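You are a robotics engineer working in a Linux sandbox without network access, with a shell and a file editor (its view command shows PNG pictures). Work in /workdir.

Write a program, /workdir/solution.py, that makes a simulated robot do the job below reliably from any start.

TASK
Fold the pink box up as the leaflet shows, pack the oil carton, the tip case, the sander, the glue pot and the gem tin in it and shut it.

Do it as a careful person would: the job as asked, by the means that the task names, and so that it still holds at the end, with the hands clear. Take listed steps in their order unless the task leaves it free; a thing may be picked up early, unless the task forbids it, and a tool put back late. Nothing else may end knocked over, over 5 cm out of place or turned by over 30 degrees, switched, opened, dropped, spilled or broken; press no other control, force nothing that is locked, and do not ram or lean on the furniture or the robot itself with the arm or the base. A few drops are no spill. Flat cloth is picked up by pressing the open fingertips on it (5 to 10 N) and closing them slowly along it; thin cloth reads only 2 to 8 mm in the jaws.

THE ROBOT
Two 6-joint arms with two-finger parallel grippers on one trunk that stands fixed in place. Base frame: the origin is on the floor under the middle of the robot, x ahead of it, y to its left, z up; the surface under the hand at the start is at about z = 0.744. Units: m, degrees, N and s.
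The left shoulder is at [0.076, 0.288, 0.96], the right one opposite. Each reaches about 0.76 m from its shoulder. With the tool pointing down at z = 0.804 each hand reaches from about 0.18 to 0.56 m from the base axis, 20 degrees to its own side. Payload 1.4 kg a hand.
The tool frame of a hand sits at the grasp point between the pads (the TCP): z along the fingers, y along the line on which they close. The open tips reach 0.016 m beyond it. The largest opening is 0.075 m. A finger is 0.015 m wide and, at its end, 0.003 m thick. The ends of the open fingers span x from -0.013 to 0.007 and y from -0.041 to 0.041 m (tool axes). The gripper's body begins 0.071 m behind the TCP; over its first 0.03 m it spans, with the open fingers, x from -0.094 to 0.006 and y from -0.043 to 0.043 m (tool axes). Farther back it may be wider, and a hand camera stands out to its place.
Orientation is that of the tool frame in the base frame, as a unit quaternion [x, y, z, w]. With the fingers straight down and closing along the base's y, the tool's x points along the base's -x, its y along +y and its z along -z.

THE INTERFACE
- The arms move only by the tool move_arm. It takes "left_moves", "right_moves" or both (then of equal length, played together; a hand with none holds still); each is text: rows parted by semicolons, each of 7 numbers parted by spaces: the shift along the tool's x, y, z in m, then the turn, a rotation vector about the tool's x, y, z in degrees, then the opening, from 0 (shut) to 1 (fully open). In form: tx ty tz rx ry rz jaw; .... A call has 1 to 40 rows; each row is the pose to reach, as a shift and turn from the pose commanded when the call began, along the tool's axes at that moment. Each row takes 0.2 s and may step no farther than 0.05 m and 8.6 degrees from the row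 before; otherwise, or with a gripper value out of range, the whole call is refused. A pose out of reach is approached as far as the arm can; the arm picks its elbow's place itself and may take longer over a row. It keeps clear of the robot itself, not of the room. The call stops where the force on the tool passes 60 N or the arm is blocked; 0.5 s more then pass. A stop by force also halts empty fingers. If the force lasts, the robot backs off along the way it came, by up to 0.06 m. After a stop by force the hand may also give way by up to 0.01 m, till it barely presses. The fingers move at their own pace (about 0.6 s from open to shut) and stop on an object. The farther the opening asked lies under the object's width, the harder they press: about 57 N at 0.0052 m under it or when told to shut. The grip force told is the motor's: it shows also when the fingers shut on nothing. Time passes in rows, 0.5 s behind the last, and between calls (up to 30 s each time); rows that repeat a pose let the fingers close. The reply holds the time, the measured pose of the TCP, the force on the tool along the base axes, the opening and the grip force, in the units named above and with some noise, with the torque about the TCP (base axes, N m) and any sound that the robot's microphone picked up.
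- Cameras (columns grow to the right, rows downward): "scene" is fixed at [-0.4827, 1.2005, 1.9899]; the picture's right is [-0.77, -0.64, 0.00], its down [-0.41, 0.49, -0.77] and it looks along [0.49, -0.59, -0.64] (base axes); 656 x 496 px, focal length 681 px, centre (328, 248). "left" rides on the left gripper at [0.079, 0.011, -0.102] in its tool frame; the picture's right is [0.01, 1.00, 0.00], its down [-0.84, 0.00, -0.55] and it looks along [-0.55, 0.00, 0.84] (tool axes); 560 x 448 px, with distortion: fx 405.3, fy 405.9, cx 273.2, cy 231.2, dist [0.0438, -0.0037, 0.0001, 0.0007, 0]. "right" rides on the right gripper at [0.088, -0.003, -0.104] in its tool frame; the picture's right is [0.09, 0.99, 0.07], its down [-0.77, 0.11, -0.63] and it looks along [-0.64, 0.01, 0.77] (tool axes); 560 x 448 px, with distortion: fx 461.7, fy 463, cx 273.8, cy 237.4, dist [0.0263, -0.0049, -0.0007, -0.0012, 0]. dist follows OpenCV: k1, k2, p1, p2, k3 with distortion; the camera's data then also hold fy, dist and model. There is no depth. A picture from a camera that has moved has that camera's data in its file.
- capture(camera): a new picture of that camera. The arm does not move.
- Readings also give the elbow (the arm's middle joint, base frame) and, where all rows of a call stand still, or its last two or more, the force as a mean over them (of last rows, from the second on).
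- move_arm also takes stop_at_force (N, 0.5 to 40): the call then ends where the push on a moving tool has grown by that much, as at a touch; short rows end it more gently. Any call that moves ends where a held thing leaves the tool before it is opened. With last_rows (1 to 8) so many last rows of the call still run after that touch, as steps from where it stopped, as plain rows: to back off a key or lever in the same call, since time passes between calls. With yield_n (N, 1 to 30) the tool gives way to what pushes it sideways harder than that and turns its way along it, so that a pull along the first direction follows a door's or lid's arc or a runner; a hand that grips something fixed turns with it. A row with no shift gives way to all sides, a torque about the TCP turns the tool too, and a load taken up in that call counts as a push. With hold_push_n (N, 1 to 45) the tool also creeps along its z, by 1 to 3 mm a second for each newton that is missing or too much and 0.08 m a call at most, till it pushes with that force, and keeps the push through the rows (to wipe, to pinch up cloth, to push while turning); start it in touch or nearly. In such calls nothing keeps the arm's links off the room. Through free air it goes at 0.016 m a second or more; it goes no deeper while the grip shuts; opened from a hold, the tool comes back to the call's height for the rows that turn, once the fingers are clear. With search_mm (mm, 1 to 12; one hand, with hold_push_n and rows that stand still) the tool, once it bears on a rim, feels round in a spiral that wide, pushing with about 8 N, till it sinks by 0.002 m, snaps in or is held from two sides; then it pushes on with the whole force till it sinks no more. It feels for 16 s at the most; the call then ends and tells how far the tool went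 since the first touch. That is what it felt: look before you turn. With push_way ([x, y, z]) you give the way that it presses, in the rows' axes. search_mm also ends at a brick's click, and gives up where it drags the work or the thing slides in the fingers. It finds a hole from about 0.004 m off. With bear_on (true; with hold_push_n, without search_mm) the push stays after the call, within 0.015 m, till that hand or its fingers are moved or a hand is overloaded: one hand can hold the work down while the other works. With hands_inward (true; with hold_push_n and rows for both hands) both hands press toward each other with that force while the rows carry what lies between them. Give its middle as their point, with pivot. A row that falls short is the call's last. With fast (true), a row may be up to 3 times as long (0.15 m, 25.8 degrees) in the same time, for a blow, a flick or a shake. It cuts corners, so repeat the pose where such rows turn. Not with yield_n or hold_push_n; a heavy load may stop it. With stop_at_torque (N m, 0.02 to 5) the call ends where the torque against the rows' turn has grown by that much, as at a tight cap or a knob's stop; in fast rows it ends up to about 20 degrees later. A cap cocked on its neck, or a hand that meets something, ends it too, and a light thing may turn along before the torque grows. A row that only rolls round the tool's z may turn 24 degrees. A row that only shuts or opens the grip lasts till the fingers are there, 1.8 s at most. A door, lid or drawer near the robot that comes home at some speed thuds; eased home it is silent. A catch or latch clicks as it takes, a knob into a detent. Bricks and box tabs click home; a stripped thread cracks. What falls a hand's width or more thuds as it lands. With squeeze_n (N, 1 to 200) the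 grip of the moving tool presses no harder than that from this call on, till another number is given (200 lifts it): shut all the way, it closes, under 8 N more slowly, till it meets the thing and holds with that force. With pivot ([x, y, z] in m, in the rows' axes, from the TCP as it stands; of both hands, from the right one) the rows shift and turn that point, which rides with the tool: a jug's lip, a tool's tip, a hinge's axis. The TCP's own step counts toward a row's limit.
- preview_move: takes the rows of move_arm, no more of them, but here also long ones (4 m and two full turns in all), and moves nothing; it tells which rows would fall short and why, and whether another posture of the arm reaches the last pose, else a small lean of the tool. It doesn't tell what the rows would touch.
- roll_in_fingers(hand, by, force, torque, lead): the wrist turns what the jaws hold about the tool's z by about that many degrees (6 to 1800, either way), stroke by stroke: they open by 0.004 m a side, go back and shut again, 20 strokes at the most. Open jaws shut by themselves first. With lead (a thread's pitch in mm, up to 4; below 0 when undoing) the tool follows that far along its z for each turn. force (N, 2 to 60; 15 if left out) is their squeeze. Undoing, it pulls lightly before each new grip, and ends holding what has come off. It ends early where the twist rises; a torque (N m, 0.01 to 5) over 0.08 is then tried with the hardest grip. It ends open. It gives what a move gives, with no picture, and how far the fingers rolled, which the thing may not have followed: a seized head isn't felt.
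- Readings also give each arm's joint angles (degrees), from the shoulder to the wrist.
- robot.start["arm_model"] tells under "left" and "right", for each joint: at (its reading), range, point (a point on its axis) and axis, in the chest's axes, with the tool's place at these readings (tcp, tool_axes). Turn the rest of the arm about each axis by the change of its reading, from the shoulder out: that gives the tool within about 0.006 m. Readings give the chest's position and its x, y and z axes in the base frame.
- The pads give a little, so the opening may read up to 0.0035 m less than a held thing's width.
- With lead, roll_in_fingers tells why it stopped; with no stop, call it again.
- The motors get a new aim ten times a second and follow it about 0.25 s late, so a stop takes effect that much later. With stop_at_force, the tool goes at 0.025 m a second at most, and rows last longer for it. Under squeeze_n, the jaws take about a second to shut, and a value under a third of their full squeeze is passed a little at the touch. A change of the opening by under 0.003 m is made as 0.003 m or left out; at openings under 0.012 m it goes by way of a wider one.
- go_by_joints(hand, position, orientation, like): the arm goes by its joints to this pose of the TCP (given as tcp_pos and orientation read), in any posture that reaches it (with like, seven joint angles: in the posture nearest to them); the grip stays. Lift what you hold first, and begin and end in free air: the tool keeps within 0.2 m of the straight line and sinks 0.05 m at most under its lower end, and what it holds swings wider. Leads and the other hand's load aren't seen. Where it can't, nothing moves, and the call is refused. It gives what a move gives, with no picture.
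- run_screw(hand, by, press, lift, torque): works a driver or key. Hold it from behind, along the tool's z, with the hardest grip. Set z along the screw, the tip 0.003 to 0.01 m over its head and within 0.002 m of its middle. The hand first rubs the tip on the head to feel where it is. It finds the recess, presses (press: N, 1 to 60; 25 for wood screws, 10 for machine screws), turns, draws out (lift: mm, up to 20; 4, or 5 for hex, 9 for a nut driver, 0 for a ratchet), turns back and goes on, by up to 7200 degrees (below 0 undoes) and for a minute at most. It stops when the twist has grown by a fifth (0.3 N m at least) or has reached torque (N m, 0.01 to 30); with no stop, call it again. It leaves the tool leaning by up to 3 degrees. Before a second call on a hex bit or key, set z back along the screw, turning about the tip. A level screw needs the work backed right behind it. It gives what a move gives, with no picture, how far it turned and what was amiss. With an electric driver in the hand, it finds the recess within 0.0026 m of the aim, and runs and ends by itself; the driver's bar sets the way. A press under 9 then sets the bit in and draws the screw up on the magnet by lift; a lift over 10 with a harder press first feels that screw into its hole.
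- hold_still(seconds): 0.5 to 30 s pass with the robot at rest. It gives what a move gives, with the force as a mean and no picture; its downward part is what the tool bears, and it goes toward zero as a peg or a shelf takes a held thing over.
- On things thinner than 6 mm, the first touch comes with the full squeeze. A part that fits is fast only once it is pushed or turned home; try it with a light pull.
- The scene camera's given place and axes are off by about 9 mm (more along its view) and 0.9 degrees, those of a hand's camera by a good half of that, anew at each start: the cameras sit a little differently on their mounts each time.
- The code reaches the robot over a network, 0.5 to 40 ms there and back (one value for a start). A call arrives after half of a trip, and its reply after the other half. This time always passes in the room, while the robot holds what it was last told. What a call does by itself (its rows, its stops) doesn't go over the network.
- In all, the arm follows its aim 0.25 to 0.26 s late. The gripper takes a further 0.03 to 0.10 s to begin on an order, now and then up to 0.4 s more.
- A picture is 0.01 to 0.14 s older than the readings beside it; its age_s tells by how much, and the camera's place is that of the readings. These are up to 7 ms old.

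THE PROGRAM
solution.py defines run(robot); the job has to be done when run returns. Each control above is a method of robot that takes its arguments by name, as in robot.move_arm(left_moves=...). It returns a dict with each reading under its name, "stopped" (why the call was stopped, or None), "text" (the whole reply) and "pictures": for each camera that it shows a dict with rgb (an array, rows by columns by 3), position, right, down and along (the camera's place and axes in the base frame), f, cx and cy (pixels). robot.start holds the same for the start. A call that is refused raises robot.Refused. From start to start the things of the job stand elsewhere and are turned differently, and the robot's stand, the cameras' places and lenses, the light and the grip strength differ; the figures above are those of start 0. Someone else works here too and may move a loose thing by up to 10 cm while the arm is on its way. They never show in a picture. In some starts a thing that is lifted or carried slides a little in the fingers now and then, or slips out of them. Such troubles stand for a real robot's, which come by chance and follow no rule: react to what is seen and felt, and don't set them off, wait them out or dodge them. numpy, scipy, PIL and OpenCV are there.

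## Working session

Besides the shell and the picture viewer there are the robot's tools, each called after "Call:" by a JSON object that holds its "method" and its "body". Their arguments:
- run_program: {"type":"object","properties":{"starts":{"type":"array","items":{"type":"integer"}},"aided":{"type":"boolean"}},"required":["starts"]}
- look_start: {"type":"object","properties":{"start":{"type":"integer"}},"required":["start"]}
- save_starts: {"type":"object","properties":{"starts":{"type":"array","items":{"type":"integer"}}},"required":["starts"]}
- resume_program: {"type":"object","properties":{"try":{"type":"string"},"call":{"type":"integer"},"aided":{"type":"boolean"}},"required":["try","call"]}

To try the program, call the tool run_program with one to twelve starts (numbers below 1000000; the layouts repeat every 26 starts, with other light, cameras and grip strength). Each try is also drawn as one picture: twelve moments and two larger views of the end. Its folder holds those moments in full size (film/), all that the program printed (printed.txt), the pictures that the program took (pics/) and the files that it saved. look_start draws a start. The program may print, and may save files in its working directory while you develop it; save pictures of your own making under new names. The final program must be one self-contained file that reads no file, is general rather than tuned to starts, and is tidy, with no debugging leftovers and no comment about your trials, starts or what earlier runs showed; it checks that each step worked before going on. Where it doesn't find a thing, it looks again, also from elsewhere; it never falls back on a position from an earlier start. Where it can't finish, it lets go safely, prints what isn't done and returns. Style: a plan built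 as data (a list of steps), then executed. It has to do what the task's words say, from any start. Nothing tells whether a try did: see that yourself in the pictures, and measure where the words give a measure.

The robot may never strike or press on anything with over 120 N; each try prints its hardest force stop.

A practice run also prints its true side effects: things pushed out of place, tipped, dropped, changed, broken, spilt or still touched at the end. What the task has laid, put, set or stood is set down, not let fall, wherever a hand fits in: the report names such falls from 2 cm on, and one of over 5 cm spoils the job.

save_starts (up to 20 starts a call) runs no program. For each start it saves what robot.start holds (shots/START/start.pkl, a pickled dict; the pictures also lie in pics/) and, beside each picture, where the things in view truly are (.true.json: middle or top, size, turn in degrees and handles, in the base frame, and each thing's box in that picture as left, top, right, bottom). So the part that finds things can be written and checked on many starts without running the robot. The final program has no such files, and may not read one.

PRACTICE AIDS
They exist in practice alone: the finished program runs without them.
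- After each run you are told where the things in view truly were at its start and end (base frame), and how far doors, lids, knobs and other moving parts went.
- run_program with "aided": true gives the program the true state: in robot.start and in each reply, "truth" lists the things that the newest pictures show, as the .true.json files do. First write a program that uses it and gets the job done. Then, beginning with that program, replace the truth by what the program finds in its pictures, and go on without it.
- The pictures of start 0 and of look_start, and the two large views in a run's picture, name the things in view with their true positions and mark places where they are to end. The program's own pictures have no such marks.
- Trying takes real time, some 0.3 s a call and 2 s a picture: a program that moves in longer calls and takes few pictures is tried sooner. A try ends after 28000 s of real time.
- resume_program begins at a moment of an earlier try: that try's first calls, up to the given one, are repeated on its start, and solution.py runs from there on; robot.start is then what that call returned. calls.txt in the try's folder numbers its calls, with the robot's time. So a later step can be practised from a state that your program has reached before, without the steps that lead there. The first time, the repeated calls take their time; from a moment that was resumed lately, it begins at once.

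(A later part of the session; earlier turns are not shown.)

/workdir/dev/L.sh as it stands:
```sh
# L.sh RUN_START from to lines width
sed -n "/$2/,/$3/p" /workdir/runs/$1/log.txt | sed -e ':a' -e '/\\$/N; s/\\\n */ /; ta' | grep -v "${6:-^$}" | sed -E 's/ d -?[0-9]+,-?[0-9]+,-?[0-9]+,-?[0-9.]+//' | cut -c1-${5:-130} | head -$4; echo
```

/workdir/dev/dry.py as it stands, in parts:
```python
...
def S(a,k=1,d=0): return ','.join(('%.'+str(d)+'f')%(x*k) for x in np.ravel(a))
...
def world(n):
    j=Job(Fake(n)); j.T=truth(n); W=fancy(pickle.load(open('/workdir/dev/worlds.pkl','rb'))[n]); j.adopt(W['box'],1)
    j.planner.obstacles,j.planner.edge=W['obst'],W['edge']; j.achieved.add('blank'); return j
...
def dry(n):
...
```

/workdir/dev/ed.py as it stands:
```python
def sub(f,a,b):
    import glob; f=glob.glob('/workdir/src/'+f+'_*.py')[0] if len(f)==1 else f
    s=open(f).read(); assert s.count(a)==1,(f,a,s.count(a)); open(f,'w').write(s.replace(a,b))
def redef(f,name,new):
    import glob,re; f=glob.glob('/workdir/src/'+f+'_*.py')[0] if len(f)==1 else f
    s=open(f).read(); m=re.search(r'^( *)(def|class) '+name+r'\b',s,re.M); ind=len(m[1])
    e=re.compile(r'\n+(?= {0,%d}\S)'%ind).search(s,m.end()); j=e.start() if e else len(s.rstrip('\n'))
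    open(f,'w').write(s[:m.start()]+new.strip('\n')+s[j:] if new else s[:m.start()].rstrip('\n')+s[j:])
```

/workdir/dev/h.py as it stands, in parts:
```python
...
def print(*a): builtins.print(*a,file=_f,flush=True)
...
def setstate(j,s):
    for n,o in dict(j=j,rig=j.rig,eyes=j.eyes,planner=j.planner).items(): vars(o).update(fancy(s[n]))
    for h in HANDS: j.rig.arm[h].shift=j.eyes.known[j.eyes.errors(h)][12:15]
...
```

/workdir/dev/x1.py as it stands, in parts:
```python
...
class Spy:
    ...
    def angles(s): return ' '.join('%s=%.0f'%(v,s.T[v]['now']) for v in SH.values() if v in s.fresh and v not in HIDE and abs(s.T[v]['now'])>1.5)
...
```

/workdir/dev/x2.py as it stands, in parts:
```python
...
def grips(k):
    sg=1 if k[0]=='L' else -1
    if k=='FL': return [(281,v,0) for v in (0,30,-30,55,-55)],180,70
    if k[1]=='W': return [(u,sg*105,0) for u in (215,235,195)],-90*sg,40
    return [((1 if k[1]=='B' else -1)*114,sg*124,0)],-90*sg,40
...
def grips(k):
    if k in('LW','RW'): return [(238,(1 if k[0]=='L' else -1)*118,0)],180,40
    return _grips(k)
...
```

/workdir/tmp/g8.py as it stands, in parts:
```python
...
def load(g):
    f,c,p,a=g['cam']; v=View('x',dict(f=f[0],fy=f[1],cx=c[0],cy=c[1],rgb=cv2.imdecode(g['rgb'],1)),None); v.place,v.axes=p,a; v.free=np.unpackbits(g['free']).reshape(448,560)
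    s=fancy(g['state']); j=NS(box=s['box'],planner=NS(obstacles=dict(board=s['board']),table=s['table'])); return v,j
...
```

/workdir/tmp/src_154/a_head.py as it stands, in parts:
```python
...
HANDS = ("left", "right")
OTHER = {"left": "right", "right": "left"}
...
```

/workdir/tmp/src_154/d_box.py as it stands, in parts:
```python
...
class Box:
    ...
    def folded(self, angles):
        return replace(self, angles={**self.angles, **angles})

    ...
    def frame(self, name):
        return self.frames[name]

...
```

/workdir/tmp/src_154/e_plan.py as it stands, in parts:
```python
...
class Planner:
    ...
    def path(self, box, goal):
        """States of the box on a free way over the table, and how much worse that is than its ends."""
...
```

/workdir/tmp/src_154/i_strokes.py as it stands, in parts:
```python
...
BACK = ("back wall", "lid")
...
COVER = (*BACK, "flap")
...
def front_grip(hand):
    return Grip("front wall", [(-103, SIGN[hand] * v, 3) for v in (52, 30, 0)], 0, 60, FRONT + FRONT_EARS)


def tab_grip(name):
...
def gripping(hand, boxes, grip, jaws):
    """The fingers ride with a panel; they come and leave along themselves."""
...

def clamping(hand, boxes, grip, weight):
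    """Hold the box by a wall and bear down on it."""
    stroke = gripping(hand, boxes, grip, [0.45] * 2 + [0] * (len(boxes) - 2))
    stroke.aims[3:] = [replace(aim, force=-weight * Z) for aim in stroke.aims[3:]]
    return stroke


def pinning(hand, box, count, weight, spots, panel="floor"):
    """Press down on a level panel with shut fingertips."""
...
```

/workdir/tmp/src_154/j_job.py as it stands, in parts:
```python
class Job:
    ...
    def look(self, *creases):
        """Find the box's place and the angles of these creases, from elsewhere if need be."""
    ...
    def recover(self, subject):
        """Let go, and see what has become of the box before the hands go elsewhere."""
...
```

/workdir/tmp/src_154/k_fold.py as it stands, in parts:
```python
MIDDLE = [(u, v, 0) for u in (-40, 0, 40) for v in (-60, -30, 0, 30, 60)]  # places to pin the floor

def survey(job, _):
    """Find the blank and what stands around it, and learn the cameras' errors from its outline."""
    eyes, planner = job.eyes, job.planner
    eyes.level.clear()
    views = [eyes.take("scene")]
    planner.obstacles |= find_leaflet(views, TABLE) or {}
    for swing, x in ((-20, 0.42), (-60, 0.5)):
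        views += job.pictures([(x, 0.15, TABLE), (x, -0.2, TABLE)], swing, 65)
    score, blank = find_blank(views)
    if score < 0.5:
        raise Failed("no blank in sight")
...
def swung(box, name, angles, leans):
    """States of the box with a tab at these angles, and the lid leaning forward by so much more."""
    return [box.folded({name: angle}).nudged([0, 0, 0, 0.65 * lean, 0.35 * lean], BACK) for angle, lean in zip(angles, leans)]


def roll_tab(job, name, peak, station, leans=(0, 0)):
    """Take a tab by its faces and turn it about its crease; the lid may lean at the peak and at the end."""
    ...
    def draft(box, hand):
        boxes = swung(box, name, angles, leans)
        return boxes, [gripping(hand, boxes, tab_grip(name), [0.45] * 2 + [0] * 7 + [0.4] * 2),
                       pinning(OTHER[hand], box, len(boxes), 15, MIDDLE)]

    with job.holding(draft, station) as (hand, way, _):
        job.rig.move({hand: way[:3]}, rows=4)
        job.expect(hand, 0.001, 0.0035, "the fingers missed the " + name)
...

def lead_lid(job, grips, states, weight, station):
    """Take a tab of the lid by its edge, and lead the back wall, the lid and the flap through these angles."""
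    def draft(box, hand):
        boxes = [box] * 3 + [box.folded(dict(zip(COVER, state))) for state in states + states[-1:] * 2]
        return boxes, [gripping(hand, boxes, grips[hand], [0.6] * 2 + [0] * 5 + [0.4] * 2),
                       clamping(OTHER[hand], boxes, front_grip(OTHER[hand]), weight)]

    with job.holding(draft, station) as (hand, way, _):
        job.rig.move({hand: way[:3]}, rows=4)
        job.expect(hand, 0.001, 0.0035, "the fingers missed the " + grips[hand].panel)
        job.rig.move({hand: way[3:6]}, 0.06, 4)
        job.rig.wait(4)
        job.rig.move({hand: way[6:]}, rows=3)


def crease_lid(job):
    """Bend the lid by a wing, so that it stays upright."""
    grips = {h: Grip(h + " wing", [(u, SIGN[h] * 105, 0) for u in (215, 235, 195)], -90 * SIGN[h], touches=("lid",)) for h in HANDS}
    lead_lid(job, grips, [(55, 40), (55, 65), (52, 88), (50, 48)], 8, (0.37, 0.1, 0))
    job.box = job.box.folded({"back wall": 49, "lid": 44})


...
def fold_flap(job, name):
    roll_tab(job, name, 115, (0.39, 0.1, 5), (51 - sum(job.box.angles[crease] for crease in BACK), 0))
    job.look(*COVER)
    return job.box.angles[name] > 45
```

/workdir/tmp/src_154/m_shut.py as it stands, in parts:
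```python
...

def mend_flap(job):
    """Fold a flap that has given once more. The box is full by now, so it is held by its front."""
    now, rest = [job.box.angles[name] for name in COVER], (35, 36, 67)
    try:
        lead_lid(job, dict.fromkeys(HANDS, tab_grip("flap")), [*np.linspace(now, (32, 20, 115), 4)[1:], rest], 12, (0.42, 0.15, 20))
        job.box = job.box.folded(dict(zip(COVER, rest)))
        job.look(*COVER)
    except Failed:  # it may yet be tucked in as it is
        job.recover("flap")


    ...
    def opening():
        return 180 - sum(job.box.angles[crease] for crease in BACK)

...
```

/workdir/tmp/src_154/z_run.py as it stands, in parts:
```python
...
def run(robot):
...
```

```bash
cd /workdir && python3 dev/mk.py 136_start75:1 '' 2>&1 | cut -c120-160; python3 - <<'E'
import sys; sys.path.insert(0,'dev')
from ed import *
sub('k','''        boxes = swung(box, name, angles, leans)
        return boxes, [gripping(hand, boxes, tab_grip(name), [0.45] * 2 + [0] * 7 + [0.4] * 2),
                       pinning(OTHER[hand], box, len(boxes), 15, MIDDLE)]
''','''        boxes = swung(box, name, angles, leans)
        stroke = gripping(hand, boxes, tab_grip(name), [0.45] * 2 + [0] * 7 + [0.4] * 2)
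        for aim, state, lean in zip(stroke.aims, boxes, leans):  # a lid that leans back is kept taut, or its wall would sink
            aim.force = state.frame("lid")[0] @ PULL * max(-lean, 0)
        return boxes, [stroke, pinning(OTHER[hand], box, len(boxes), 15, MIDDLE)]
''')
sub('k','''

def survey(job, _):''','''
PULL = np.array([0.12, 0, 0])


def survey(job, _):''')
E
sed -n 1,8p src/k_fold.py | cut -c1-60; cat > tmp/p9.py <<'E'
exec(open('/workdir/dev/dry.py').read().split("if __name__")[0])
class Stop(Exception): pass
def one(run):
    P=pickle.load(open('/workdir/runs/%s/log.pkl'%run,'rb')); j=world(int(run[9:])%26); o=[]
    for total in (51,60,68):
        setstate(j,[e for e in P['log'] if e['step']=='right wing'][-1]['state']); j.planner.shunned=[]
        def shift(goal): j.box=goal
        def engage(c): o.append('%d:(%s,%.0f) %s%.1f'%(total,S(j.box.origin[:2],100),j.box.turn,list(c[2] or '-')[0][0],c[0])); raise Stop
        j.shift=shift; j.engage=engage
        try: roll_tab(j,'flap',115,(0.39,0.1,5),(total-sum(j.box.angles[c] for c in BACK),0))
        except Stop: pass
    print(run[9:],*o,flush=True)
import multiprocessing as mp; mp.Pool(2).map(one,['152_start%d'%k for k in (100,101,94,70,55,97,91,98,102,85,60,62)],1)
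E
timeout 570 python3 tmp/p9.py
```

```text
, 580, 598, 618, 640, 660, 684, 704, 750,


MIDDLE = [(u, v, 0) for u in (-40, 0, 40) for v in (-60, -30

PULL = np.array([0.12, 0, 0])


def survey(job, _):
101 51:(36,17,-10) r0.6 60:(36,17,-10) r0.6 68:(36,17,-10) r1.0
94 51:(38,20,-20) r0.6 60:(38,20,-20) r0.5 68:(38,20,-20) r0.5
100 51:(38,20,-10) r1.0 60:(38,20,-10) r1.1 68:(38,20,-10) r1.1
70 51:(38,12,-20) r0.6 60:(38,12,-20) r0.6 68:(38,12,-20) r0.6
55 51:(37,13,-21) r0.6 60:(37,13,-21) r0.5 68:(37,13,-21) r0.6
97 51:(38,20,-20) r0.7 60:(38,20,-20) r0.6 68:(38,20,-20) r0.8
91 51:(42,13,-30) r0.6 60:(42,13,-30) r0.6 68:(42,13,-30) r0.7
98 51:(37,10,-21) r0.5 60:(37,10,-21) r0.7 68:(37,10,-21) r1.2
102 51:(40,7,-21) r0.4 60:(40,7,-21) r0.6 68:(40,7,-21) r1.2
85 51:(36,10,-20) r0.4 60:(36,10,-20) r0.5 68:(36,10,-20) r1.1
62 51:(37,11,-20) r0.6 60:(37,11,-20) r0.5 68:(37,11,-20) r0.6
60 51:(44,22,40) l0.7 60:(39,24,-51) r1.5 68:(39,24,-51) r1.5
```

```bash
cd /workdir && sed -i 's/(51 - sum(job.box.angles/(58 - sum(job.box.angles/; s/PULL = np.array(\[0.12, 0, 0\])/PULL = np.array([0.15, 0, 0])/' src/k_fold.py; python3 dev/mk.py 136_start75:684 'D.tries=1; D.verbose=("roll_tab",); D.snap=("scene",); D.stop="oil carton"'
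```

```text
(no output)
```

Call:
{"method": "resume_program", "body": {"try": "136_start75", "call": 684, "aided": true}}

```text
start 75: the program ran to its end; ended at 963 s after 47 calls; force stops 0; side effects: none; picture: runs/155_start75/film.png
truly, at the start (base frame, m): pink box middle [0.378, 0.195, 0.743], turned -90.0 degrees; oil carton middle [0.448, -0.096, 0.76], turned -19.0 degrees; pink box inside top [0.38, 0.195, 0.745], turned -90.0 degrees; tip case middle [0.476, -0.049, 0.759], turned 174.0 degrees; sander middle [0.483, 0.014, 0.76], turned 16.0 degrees; glue pot middle [0.426, -0.236, 0.759], turned 151.0 degrees; gem tin middle [0.474, -0.175, 0.76], turned -121.0 degrees; pink box front wall middle [0.278, 0.194, 0.743], turned to -0.0 degrees (shut 90.0, open 0.0); pink box right side middle [0.379, 0.074, 0.743], turned to 0.0 degrees (shut 90.0, open 0.0); pink box wall top middle [0.25, 0.194, 0.743], turned to -0.0 degrees (shut 90.0, open 0.0); pink box back wall middle [0.479, 0.195, 0.743], turned to -0.0 degrees (shut 90.0, open 0.0); pink box right front ear middle [0.277, 0.073, 0.743], turned to -0.0 degrees (shut 90.0, open 0.0); pink box inner wall middle [0.223, 0.193, 0.743], turned to -0.0 degrees (shut 90.0, open 0.0); pink box left side middle [0.378, 0.315, 0.743], turned to 0.0 degrees (shut 90.0, open 0.0); kit goods board middle [0.469, -0.105, 0.746], turned -1.0 degrees; pink box right back ear middle [0.48, 0.075, 0.743], turned to 0.0 degrees (shut 90.0, open 0.0)
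truly, at the end (base frame, m): pink box middle [0.375, 0.204, 0.743], turned -108.0 degrees; oil carton middle [0.448, -0.096, 0.76], turned -19.0 degrees; pink box inside top [0.377, 0.204, 0.745], turned -108.0 degrees; tip case middle [0.476, -0.049, 0.759], turned 174.0 degrees; sander middle [0.483, 0.014, 0.76], turned 16.0 degrees; glue pot middle [0.426, -0.236, 0.759], turned 151.0 degrees; gem tin middle [0.474, -0.175, 0.76], turned -121.0 degrees; pink box lid flap middle [0.471, 0.173, 0.931], turned to 66.2 degrees (shut 90.0, open 0.0); pink box right lid wing middle [0.437, 0.088, 0.855], turned to 93.4 degrees (shut 90.0, open 0.0); pink box left lid wing middle [0.494, 0.261, 0.855], turned to 93.8 degrees (shut 90.0, open 0.0); pink box lid middle [0.483, 0.169, 0.851], turned to 37.1 degrees (shut 90.0, open 0.0); pink box right side middle [0.345, 0.113, 0.767], turned to 90.1 degrees (shut 90.0, open 0.0); pink box right back ear middle [0.421, 0.116, 0.767], turned to 93.8 degrees (shut 90.0, open 0.0); pink box wall top middle [0.305, 0.227, 0.791], turned to 85.8 degrees (shut 90.0, open 0.0); pink box left side middle [0.405, 0.296, 0.767], turned to 90.2 degrees (shut 90.0, open 0.0); pink box left back ear middle [0.465, 0.248, 0.767], turned to 93.6 degrees (shut 90.0, open 0.0)
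truly, parts that move: pink box front wall turns from 90 (shut) to 0 (open) degrees: -0 at the start, -0.2 to 91.4 on the way, 89.4 at the end; pink box right side turns from 90 (shut) to 0 (open) degrees: 0 at the start, 0 to 145.4 on the way, 90.1 at the end; pink box wall top turns from 90 (shut) to 0 (open) degrees: -0 at the start, -0 to 98 on the way, 85.8 at the end; pink box back wall turns from 90 (shut) to 0 (open) degrees: -0 at the start, -0.6 to 69.6 on the way, 45.2 at the end; pink box right front ear turns from 90 (shut) to 0 (open) degrees: -0 at the start, -25.9 to 172 on the way, 89.6 at the end; pink box inner wall turns from 90 (shut) to 0 (open) degrees: -0 at the start, -0 to 119.5 on the way, 93.4 at the end; pink box left side turns from 90 (shut) to 0 (open) degrees: 0 at the start, 0 to 142.6 on the way, 90.2 at the end; pink box right back ear turns from 90 (shut) to 0 (open) degrees: 0 at the start, -25.8 to 172 on the way, 93.8 at the end
```

```bash
cd /workdir && bash dev/L.sh 155_start75 '== flap' '== end' 30 130
```

```text
== flap #684 t922 cpu1
 > roll_tab #684
  .stand right -,0.6 rej0 1s
    689 l -40,30,13 e-2,1,-2 g0.0 LS=90 RS=90 LBE=94 FW=89 WT=86 BW=48 LID=39 RW=93
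    691 l -40,30,1 e-4,-1,2 g0.0 
    693 l -40,30,1 e-5,0,1 g0.0 
  glance v6 0.81 (376,202,-19) LS=90/90 RS=90/90 LFE=90/90 RFE=90/? LBE=94/94 RBE=91/? FW=90/89 WT=90/86 IW=90/93 BW=53/48 LID=32/
    698 r 121,-42,229 e1,1,-2 g33.8 LFE=90 IW=93
    700 r 118,0,194 e-1,-0,-1 g33.8 LW=94
    702 r 118,0,194 e0,0,-2 g2.1 LID=42
    704 r 133,0,188 e-4,-0,0 g2.1 FL=23
    706 r 148,0,179 e-2,1,2 g2.1 LID=36 FL=54
    708 r 164,-0,166 e-1,1,4 g2.1 LID=29 FL=84
    710 r 180,0,150 e-2,3,7 g2.1 BW=37 LID=23 FL=113
    713 r 144,0,172 e-0,2,4 g2.1 BW=45 LID=28 FL=91
    715 r 105,0,186 e-1,2,0 g2.1 LID=37 FL=68
    717 r 105,0,186 e-0,-0,0 g30.2 
    719 r 74,-42,201 e-0,1,1 g30.2 
    721 l -40,30,1 e-2,-1,3 g0.0 
    723 l -40,30,13 e-1,0,1 g0.0 
    725 l -40,30,72 e1,1,2 g0.0 
  look v23 0.82 (376,202,-18) LBE=91/94 RBE=90/94 BW=50/? LID=35/37 LW=95/94 FL=68/66
== end #731 t963 cpu4
```

```bash
cd /workdir && python3 - <<'E'
import sys; sys.path.insert(0,'dev')
from ed import *
sub('k','''
PULL = np.array([0.15, 0, 0])
''','')
sub('k','''        for aim, state, lean in zip(stroke.aims, boxes, leans):  # a lid that leans back is kept taut, or its wall would sink
            aim.force = state.frame("lid")[0] @ PULL * max(-lean, 0)
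        return boxes, [stroke, pinning(OTHER[hand], box, len(boxes), 15, MIDDLE)]
''','''        return boxes, [taut(stroke, boxes, np.minimum(leans, 0) / -7), pinning(OTHER[hand], box, len(boxes), 15, MIDDLE)]
''')
sub('i','''def clamping(hand''','''def taut(stroke, boxes, pulls):
    """The same stroke with these pulls along the lid, which keep the back wall from sinking."""
    return replace(stroke, aims=[replace(aim, force=pull * box.frame("lid")[0][:, 0])
                                 for aim, box, pull in zip(stroke.aims, boxes, pulls)])


def clamping(hand''')
sub('k','def lead_lid(job, grips, states, weight, station):','def lead_lid(job, grips, states, weight, pull, station):')
sub('k','''        return boxes, [gripping(hand, boxes, grips[hand], [0.6] * 2 + [0] * 5 + [0.4] * 2),
                       clamping(OTHER[hand], boxes, front_grip(OTHER[hand]), weight)]''','''        stroke = gripping(hand, boxes, grips[hand], [0.6] * 2 + [0] * 5 + [0.4] * 2)
        return boxes, [taut(stroke, boxes, np.repeat((0, pull, 0), 3)), clamping(OTHER[hand], boxes, front_grip(OTHER[hand]), weight)]''')
sub('k','(50, 48)], 8, (0.37','(50, 48)], 8, 0, (0.37')
redef('m','mend_flap','''def mend_cover(job, peak):
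    """Lead the back wall, the lid and the flap to these angles and back, to set creases that have given."""
    now, rest = [job.box.angles[name] for name in COVER], (40, 36, 67)
    try:
        lead_lid(job, dict.fromkeys(HANDS, tab_grip("flap")), [*np.linspace(now, peak, 4)[1:], rest], 15, 4, (0.42, 0.15, 20))
        job.box = job.box.folded(dict(zip(COVER, rest)))
        job.look(*COVER)
    except Failed:  # it may yet be tucked in as it is
        job.recover("flap")
''')
sub('m','''        mend_flap(job)
''','''        mend_cover(job, (32, 20, 115))
    if opening() > 120:
        mend_cover(job, (88, 30, 52))
''')
E
sed -n 1,7p src/k_fold.py | cut -c1-40; python3 dev/mk.py 136_start75:910 'D.tries=1; D.verbose=("lead_lid",); D.brief=True; D.snap=("scene",)'
```

```text
MIDDLE = [(u, v, 0) for u in (-40, 0, 40


def survey(job, _):
    """Find the blank and what stands ar
```

Call:
{"method": "resume_program", "body": {"try": "136_start75", "call": 910, "aided": true}}

```text
start 75: the simulator could not run this start; take another
```

```bash
cd /workdir && bash dev/L.sh 156_start75 '== lid' '== end' 30 330
```

```text
sed: can't read /workdir/runs/156_start75/log.txt: No such file or directory
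```

Call:
{"method": "resume_program", "body": {"try": "136_start75", "call": 910, "aided": true}}

```text
start 75: the program ran to its end; ended at 1466 s after 164 calls; force stops 0; side effects: none; picture: runs/157_start75/film.png
truly, at the start (base frame, m): pink box middle [0.378, 0.195, 0.743], turned -90.0 degrees; oil carton middle [0.448, -0.096, 0.76], turned -19.0 degrees; pink box inside top [0.38, 0.195, 0.745], turned -90.0 degrees; tip case middle [0.476, -0.049, 0.759], turned 174.0 degrees; sander middle [0.483, 0.014, 0.76], turned 16.0 degrees; glue pot middle [0.426, -0.236, 0.759], turned 151.0 degrees; gem tin middle [0.474, -0.175, 0.76], turned -121.0 degrees; pink box front wall middle [0.278, 0.194, 0.743], turned to -0.0 degrees (shut 90.0, open 0.0); pink box right side middle [0.379, 0.074, 0.743], turned to 0.0 degrees (shut 90.0, open 0.0); pink box wall top middle [0.25, 0.194, 0.743], turned to -0.0 degrees (shut 90.0, open 0.0); pink box back wall middle [0.479, 0.195, 0.743], turned to -0.0 degrees (shut 90.0, open 0.0); pink box right front ear middle [0.277, 0.073, 0.743], turned to -0.0 degrees (shut 90.0, open 0.0); pink box inner wall middle [0.223, 0.193, 0.743], turned to -0.0 degrees (shut 90.0, open 0.0); pink box left side middle [0.378, 0.315, 0.743], turned to 0.0 degrees (shut 90.0, open 0.0); kit goods board middle [0.469, -0.105, 0.746], turned -1.0 degrees; pink box right back ear middle [0.48, 0.075, 0.743], turned to 0.0 degrees (shut 90.0, open 0.0)
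truly, at the end (base frame, m): pink box middle [0.353, 0.157, 0.743], turned -9.0 degrees; pink box wall top middle [0.342, 0.085, 0.792], turned to 83.3 degrees (shut 90.0, open 0.0); pink box lid middle [0.355, 0.164, 0.79], turned to 93.2 degrees (shut 90.0, open 0.0); pink box lid flap middle [0.343, 0.093, 0.77], turned to 86.5 degrees (shut 90.0, open 0.0); pink box inner wall middle [0.342, 0.089, 0.768], turned to 95.8 degrees (shut 90.0, open 0.0); pink box left front ear middle [0.275, 0.096, 0.768], turned to 89.6 degrees (shut 90.0, open 0.0); pink box front wall middle [0.341, 0.082, 0.767], turned to 89.4 degrees (shut 90.0, open 0.0); pink box left lid wing middle [0.264, 0.176, 0.772], turned to 93.0 degrees (shut 90.0, open 0.0); pink box left back ear middle [0.296, 0.241, 0.767], turned to 89.6 degrees (shut 90.0, open 0.0); pink box left side middle [0.258, 0.173, 0.767], turned to 89.3 degrees (shut 90.0, open 0.0); pink box back wall middle [0.366, 0.234, 0.767], turned to 87.4 degrees (shut 90.0, open 0.0); pink box right lid wing middle [0.444, 0.147, 0.772], turned to 92.9 degrees (shut 90.0, open 0.0); pink box right side middle [0.449, 0.142, 0.767], turned to 90.0 degrees (shut 90.0, open 0.0); kit goods board middle [0.469, -0.105, 0.746], turned -1.0 degrees
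truly, parts that move: pink box front wall turns from 90 (shut) to 0 (open) degrees: -0 at the start, -0.2 to 91.4 on the way, 89.4 at the end; pink box right side turns from 90 (shut) to 0 (open) degrees: 0 at the start, 0 to 145.4 on the way, 90 at the end; pink box wall top turns from 90 (shut) to 0 (open) degrees: -0 at the start, -0 to 98 on the way, 83.3 at the end; pink box back wall turns from 90 (shut) to 0 (open) degrees: -0 at the start, -0.6 to 90.7 on the way, 87.4 at the end; pink box right front ear turns from 90 (shut) to 0 (open) degrees: -0 at the start, -25.9 to 172 on the way, 89.6 at the end; pink box inner wall turns from 90 (shut) to 0 (open) degrees: -0 at the start, -0 to 119.5 on the way, 95.8 at the end; pink box left side turns from 90 (shut) to 0 (open) degrees: 0 at the start, 0 to 142.6 on the way, 89.3 at the end; pink box right back ear turns from 90 (shut) to 0 (open) degrees: 0 at the start, -25.8 to 172 on the way, 89.4 at the end
```

```bash
cd /workdir && d=$(ls runs | tail -1); echo $d; bash dev/L.sh $d '== lid' '== end' 30 330
```

```text
157_start75
== lid #910 t1194 cpu2
 > lead_lid #910
  .stand left 0.4,- rej0 1s
     -0,-1,-1 LS=90 RS=90 RBE=94 FW=89 WT=86 BW=14 LID=34 LW=94 FL=54  1,-1,-1   -0,-4,-4   glance v6 0.86 (318,143,20) LS=90/90 RS=90/90 LFE=90/? RFE=90/90 LBE=93/? RBE=94/94 FW=90/90 WT=90/86 IW=90/95 BW=15/14 LID=32/34 LW=98/94 RW=91/? FL=55/54
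     -1,1,-2 RFE=90 IW=95  -3,1,-1   1,1,-2 LID=42  2,1,5 LID=30 FL=74  3,1,2 FL=94  1,-0,1 FL=113  -0,1,-2 LID=42 FL=65  0,-1,1 LID=35  1,1,1   2,-2,-1   -1,-3,-3   -1,1,1   look v21 0.86 (320,142,19) LBE=92/94 BW=19/? RW=95/93 FL=66/65
 > lead_lid #953
  shift to 440,260 -10
  look v24 0.85 (439,258,-10) FL=62/?
  .stand left -,-,1.3,-,2.9,-,1.5,-,-,-,4.1,2.1,4.6,-,1.2,-,0.1,0.3,-,-,0.1,1.6,-,1.6 rej4 6s
     -1,-1,-1   -1,0,-0   -1,-5,-7   glance v30 0.82 (439,257,-10) BW=16/? LID=35/35
     -0,-1,-6   0,0,-2 RW=93  5,1,-0   2,2,6   1,1,5 FL=59  2,1,3 LBE=94 BW=74 LID=43 FL=52  -2,-1,-1 BW=33 FL=68  -1,0,-2 LID=37  -0,-1,0   -1,1,-0   -3,-3,-6   0,2,2   look v45 0.80 (440,258,-10) LBE=95/94 RBE=91/94 BW=28/? FL=67/65
 > tuck_draft #1030
  shift to 360,160 80
  look v48 0.90 (356,162,80) LFE=90/90 BW=25/? FL=63/65
  .stand right -,-,-,0.6,-,-,0.1,0.8,-,-,0.1,-,0.6,-,0.6 rej2 6s
  look v51 0.92 (355,155,80) LBE=101/90 BW=88/87 LID=92/93 FL=88/86
== end #1074 t1466 cpu19
```

```bash
cd /workdir && python3 dev/mk.py final && wc -l solution.py && cat src/d_box.py src/f_view.py
```

```text
2218 solution.py


def mirrored(outline):
    return [(u, -v) for u, v in outline[::-1]]


def make_panels():
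    """The blank's panels: parent, a point of the crease, the way out from it, and the outline.

    Flat coordinates: u toward the lid, v to the left, from the middle of the floor."""
    across = {
        "floor": (None, 0, 1, [(76.7, 96.5), (-76.5, 96.5)]),
        "front wall": ("floor", -76.5, -1, [(-76.5, 96.5), (-124.5, 96.5)]),
        "wall top": ("front wall", -124.5, -1, [(-124.5, 94.5), (-131.2, 94.5)]),
        "inner wall": ("wall top", -131.2, -1, [(-131.2, 94), (-179, 92), (-179, 70), (-182, 68),
                                                (-182, 39), (-179, 37)]),
        "back wall": ("floor", 76.7, 1, [(125, 96.5), (76.7, 96.5)]),
        "lid": ("back wall", 125, 1, [(268, 93), (125, 93)]),
        "flap": ("lid", 268, 1, [(306, 75.5), (268, 86)]),
    }
    panels = {name: (parent, u * X, way * X, half + mirrored(half))
              for name, (parent, u, way, half) in across.items()}
    paired = {
        "side": ("floor", 96.5 * Y, Y, [(73.3, 96.5), (73.3, 145), (-73.3, 145), (-73.3, 96.5)]),
        "front ear": ("side", -73.3 * X, -X, [(-73.3, 99.5), (-73.3, 143), (-116, 143), (-134, 133), (-134, 99.5)]),
        "back ear": ("side", 73.3 * X, X, [(128, 99.5), (128, 132.5), (110, 143), (73.3, 143), (73.3, 99.5)]),
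        "wing": ("lid", 93 * Y, Y, [(260, 93), (244, 131.5), (174, 131.5), (150, 119.5), (135, 107), (130, 93)]),
    }
    for hand, sign in SIGN.items():
        flip = np.array([1, sign, 1])
        for name, (parent, crease, way, outline) in paired.items():
            panels[f"{hand} {name}"] = (f"{hand} {parent}" if parent in paired else parent, crease * flip,
                                        way * flip, outline if sign > 0 else mirrored(outline))
    return {name: Panel(parent, crease / 1000, way, np.pad(outline, ((0, 0), (0, 1))) / 1000)
            for name, (parent, crease, way, outline) in panels.items()}


@dataclass
class Panel:
    parent: str
    crease: np.ndarray
    way: np.ndarray
    outline: np.ndarray

    @cached_property
    def hinge(self):
        return np.cross(self.way, Z)

    @cached_property
    def border(self):
        """Points along the outline, and the way out of the panel at each."""
        points, ways = [], []
        for a, b in zip(self.outline, np.roll(self.outline, -1, 0)):
            count = int(np.linalg.norm(b - a) / 0.005)
            points += [a + (b - a) * (k + 0.5) / count for k in range(count)]
            ways += [unit(np.cross(b - a, Z))] * count
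        return np.array(points), np.array(ways)


def cut_edges(name):
    """Both ends of each of a panel's edges that is no crease, and the way out of the panel there."""
    ends = np.stack([PANELS[name].outline, np.roll(PANELS[name].outline, -1, 0)], 1)
    for other, panel in PANELS.items():
        if name in (other, panel.parent):
            ends = ends[np.abs((ends - panel.crease) @ panel.way).max(1) > 0.001]
    return ends, np.cross(ends[:, 1] - ends[:, 0], Z)


PANELS = make_panels()
CUTS = {name: cut_edges(name) for name in PANELS}
CARD = 0.003


@dataclass
class Block:
    """A cuboid, given by a frame and two opposite corners in it."""

    turn: np.ndarray
    shift: np.ndarray
    low: np.ndarray
    high: np.ndarray

    def distance(self, points):
        local = self.turn.T @ points.reshape(-1, 3).T - (self.shift @ self.turn + (self.low + self.high) / 2)[:, None]
        beyond = np.maximum(np.abs(local) - (self.high - self.low)[:, None] / 2, 0)
        return np.sqrt((beyond * beyond).sum(0)).reshape(points.shape[:-1])


@dataclass
class Box:
    """Where the box lies (middle of its floor, heading of the lid) and how far each crease is folded."""

    origin: np.ndarray
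    turn: float
    angles: dict = field(default_factory=lambda: dict.fromkeys(PANELS, 0.0))

    def folded(self, angles):
        return replace(self, angles={**self.angles, **angles})

    @cached_property
    def frames(self):
        """Turn and shift that take each panel's flat coordinates to the base frame."""
        frames = {"floor": (rot(Z, self.turn), self.origin)}
        for name, panel in list(PANELS.items())[1:]:
            turn, shift = frames[panel.parent]
            after = turn @ cv2.Rodrigues(panel.hinge * np.radians(self.angles[name]))[0]
            frames[name] = after, shift + (turn - after) @ panel.crease
        return frames

    def frame(self, name):
        return self.frames[name]

    def nudged(self, by, names):
        """The box shifted along x and y, turned, and folded further at the named creases."""
        return Box(self.origin + [by[0], by[1], 0], self.turn + by[2],
                   {**self.angles, **{name: self.angles[name] + more for name, more in zip(names, by[3:])}})

    def possible(self, names):
        return all((-45 if "ear" in name else -8) < self.angles[name] < (93 if name in ("front wall", *BACK) else 110)
                   for name in names)

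    @property
    def standing(self):
        return [side for side in HANDS if self.angles[side + " side"] > 60]

    def moved(self, x, y, turn):
        return replace(self, origin=np.array([x, y, self.origin[2]]), turn=turn)

    @cached_property
    def rim(self):
        """Points along all its edges."""
        return np.vstack([self.place(name, panel.border[0][::3]) for name, panel in PANELS.items()])

    def place(self, name, flat):
        turn, shift = self.frame(name)
        return np.asarray(flat) @ turn.T + shift

    def slab(self, name):
        outline = PANELS[name].outline
        return Block(*self.frame(name), outline.min(0) - CARD / 2 * Z, outline.max(0) + CARD / 2 * Z)


def lineage(name):
    return [name, *lineage(PANELS[name].parent)] if name else []


class View:
    """A picture freed of distortion, with its camera's pose and the arm's readings at that moment."""

    def __init__(self, camera, picture, q):
        self.camera, self.q = camera, q
        self.focal = np.array([picture["f"], picture.get("fy", picture["f"])])
        self.centre = np.array([picture["cx"], picture["cy"]])
        matrix = np.vstack([np.c_[np.diag(self.focal), self.centre], Z])
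        self.rgb = cv2.undistort(np.asarray(picture["rgb"], np.uint8), matrix, np.array(picture.get("dist", [0.0] * 5)))
        self.logs = np.log(cv2.GaussianBlur(self.rgb.astype(np.float32), (0, 0), 0.8) + 12)
        red, green, blue = self.logs.transpose(2, 0, 1)
        self.pink = np.minimum((red + blue) / 2 - green, 0.7 * (red - green) + 0.02)
        self.free = np.zeros(self.pink.shape, np.uint8)  # 1 where no part of the robot is in the way
        self.free[9:-9, 9:-9] = 1
        self.place = self.axes = self.card = None

    def depths(self, points):
        return (points - self.place) @ self.axes[:, 2]

    def pixels(self, points):
        local = (points - self.place) @ self.axes
        return local[..., :2] / np.maximum(local[..., 2:], 0.01) * self.focal + self.centre

    def on_level(self, pixels, height):
        """Where the rays of these pixels come to a height."""
        rays = ((pixels - self.centre) / self.focal) @ self.axes[:, :2].T + self.axes[:, 2]
        return self.place + rays * (height - self.place[2]) / np.minimum(rays[..., 2:], -0.01)

    @staticmethod
    def sample(image, pixels, order=0):
        return map_coordinates(image, [pixels[..., 1], pixels[..., 0]], order=order)

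    def hide(self, balls):
        """Leave out what an arm covers."""
        depths, middles, radii = self.depths(balls), self.pixels(balls), 1.15 * Arm.RADII + 0.003
        ring = rot(Z, np.arange(0, 360, 30))[:, :2, 0]
        for group in Arm.GROUPS:
            rims = [middles[k] + ring * self.focal * radii[k] / depths[k] for k in group if depths[k] > 1.5 * radii[k]]
            if rims:
                cv2.fillConvexPoly(self.free, cv2.convexHull(np.vstack(rims).astype(np.int32)), 0)

    def face(self, box, name):
        """Offset from a panel's middle plane to the face that this camera sees."""
        turn, shift = box.frame(name)
        return np.sign((self.place - shift) @ turn[:, 2]) * CARD / 2 * Z

    def render(self, box, shrink=1):
        """Picture of the box: each face bears its panel's number, cut edges and the room 0."""
        def remoteness(name):
            covered = name == "floor" or "front ear" in name and box.angles["inner wall"] > 45
            return covered + np.linalg.norm(box.place(name, PANELS[name].outline.mean(0)) - self.place)

        image = np.zeros(np.array(self.pink.shape) // shrink, np.uint8)
        for name in sorted(PANELS, key=remoteness, reverse=True):
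            (turn, shift), face, (ends, out) = box.frame(name), self.face(box, name), CUTS[name]
            ends = ends[(((self.place - shift) @ turn - ends[:, 0]) * out).sum(1) > 0]
            rims = np.concatenate([ends + face, ends[:, ::-1] - face], 1)
            for shapes, number in ((rims, 0), ([PANELS[name].outline + face], list(PANELS).index(name) + 1)):
                corners = (self.pixels(box.place(name, shapes)) + 0.5) / shrink - 0.5
                cv2.fillPoly(image, list((corners * 16).astype(np.int32)), number, shift=4)
        return image

    def from_above(self, image, xs, ys, height):
        """What a picture shows of a level plane: one row for each x, one column for each y."""
        pixels = self.pixels(np.stack(np.meshgrid(xs, ys, height, indexing="ij"), -1)[:, :, 0]).astype(np.float32)
        return cv2.remap(image, pixels, None, cv2.INTER_LINEAR)

    @cached_property
    def votes(self):
        """At half size: how much each pixel speaks for a face of the box, and for a border of one."""
        contrast = cv2.morphologyEx(self.logs[..., 1], cv2.MORPH_GRADIENT, np.ones((3, 3)))
        return [cv2.resize(image * self.free, None, fx=0.5, fy=0.5, interpolation=cv2.INTER_AREA)
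                for image in (self.card, np.minimum(8 * contrast, 2) - 0.6)]

    def agreement(self, box):
        """How pink the picture is on the box's faces, and how rich in contrast along their borders."""
        image, (faces, borders) = self.render(box, 2), self.votes
        outlines = cv2.morphologyEx(image, cv2.MORPH_GRADIENT, cv2.getStructuringElement(cv2.MORPH_CROSS, (3, 3)))
        return faces[image > 0].sum() + borders[outlines > 0].sum()

    def edges(self, box):
        """The box's edge points that should show: panel names, flat coordinates, and normals in the picture."""
        image, found = self.render(box), []
        for number, (name, panel) in enumerate(PANELS.items(), 1):
            flat, out = panel.border[0] + self.face(box, name), panel.border[1]
            at, beyond, along = self.pixels(box.place(name, [flat, flat + out / 1000, flat + np.cross(out, Z) / 1000]))
            normals = unit(along - at) @ [[0, 1], [-1, 0]]
            normals *= np.sign(((beyond - at) * normals).sum(1, keepdims=True))
            shows = (self.sample(image, at - 2 * normals) == number) & (self.sample(self.free, at) > 0)
            shows &= (self.sample(image, at + 1.5 * normals) == 0) | (self.sample(image, at + 2.5 * normals) == 0)
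            found += [(name, flat[shows], normals[shows])] if shows.any() else []
        return found

    def nearest_edge(self, at, normals, reach):
        """How far along each normal (pixels) the pink ends; not a number where it doesn't."""
        steps = np.arange(-reach - 1.5, reach + 1.6, 0.5)
        line = at[:, None] + normals[:, None] * steps[:, None]
        card, free = self.sample(self.card, line, 1), self.sample(self.free, line)
        drop = (card[:, :-6] - card[:, 6:] + card[:, 2:-4] - card[:, 4:-2]) * free[:, :-6] * free[:, 6:]
        best = np.argmax(drop * np.exp(-0.7 * (steps[3:-3] / reach) ** 2), 1)
        return np.where(drop[np.arange(len(best)), best] > 0.6, steps[3:-3][best], np.nan)
```

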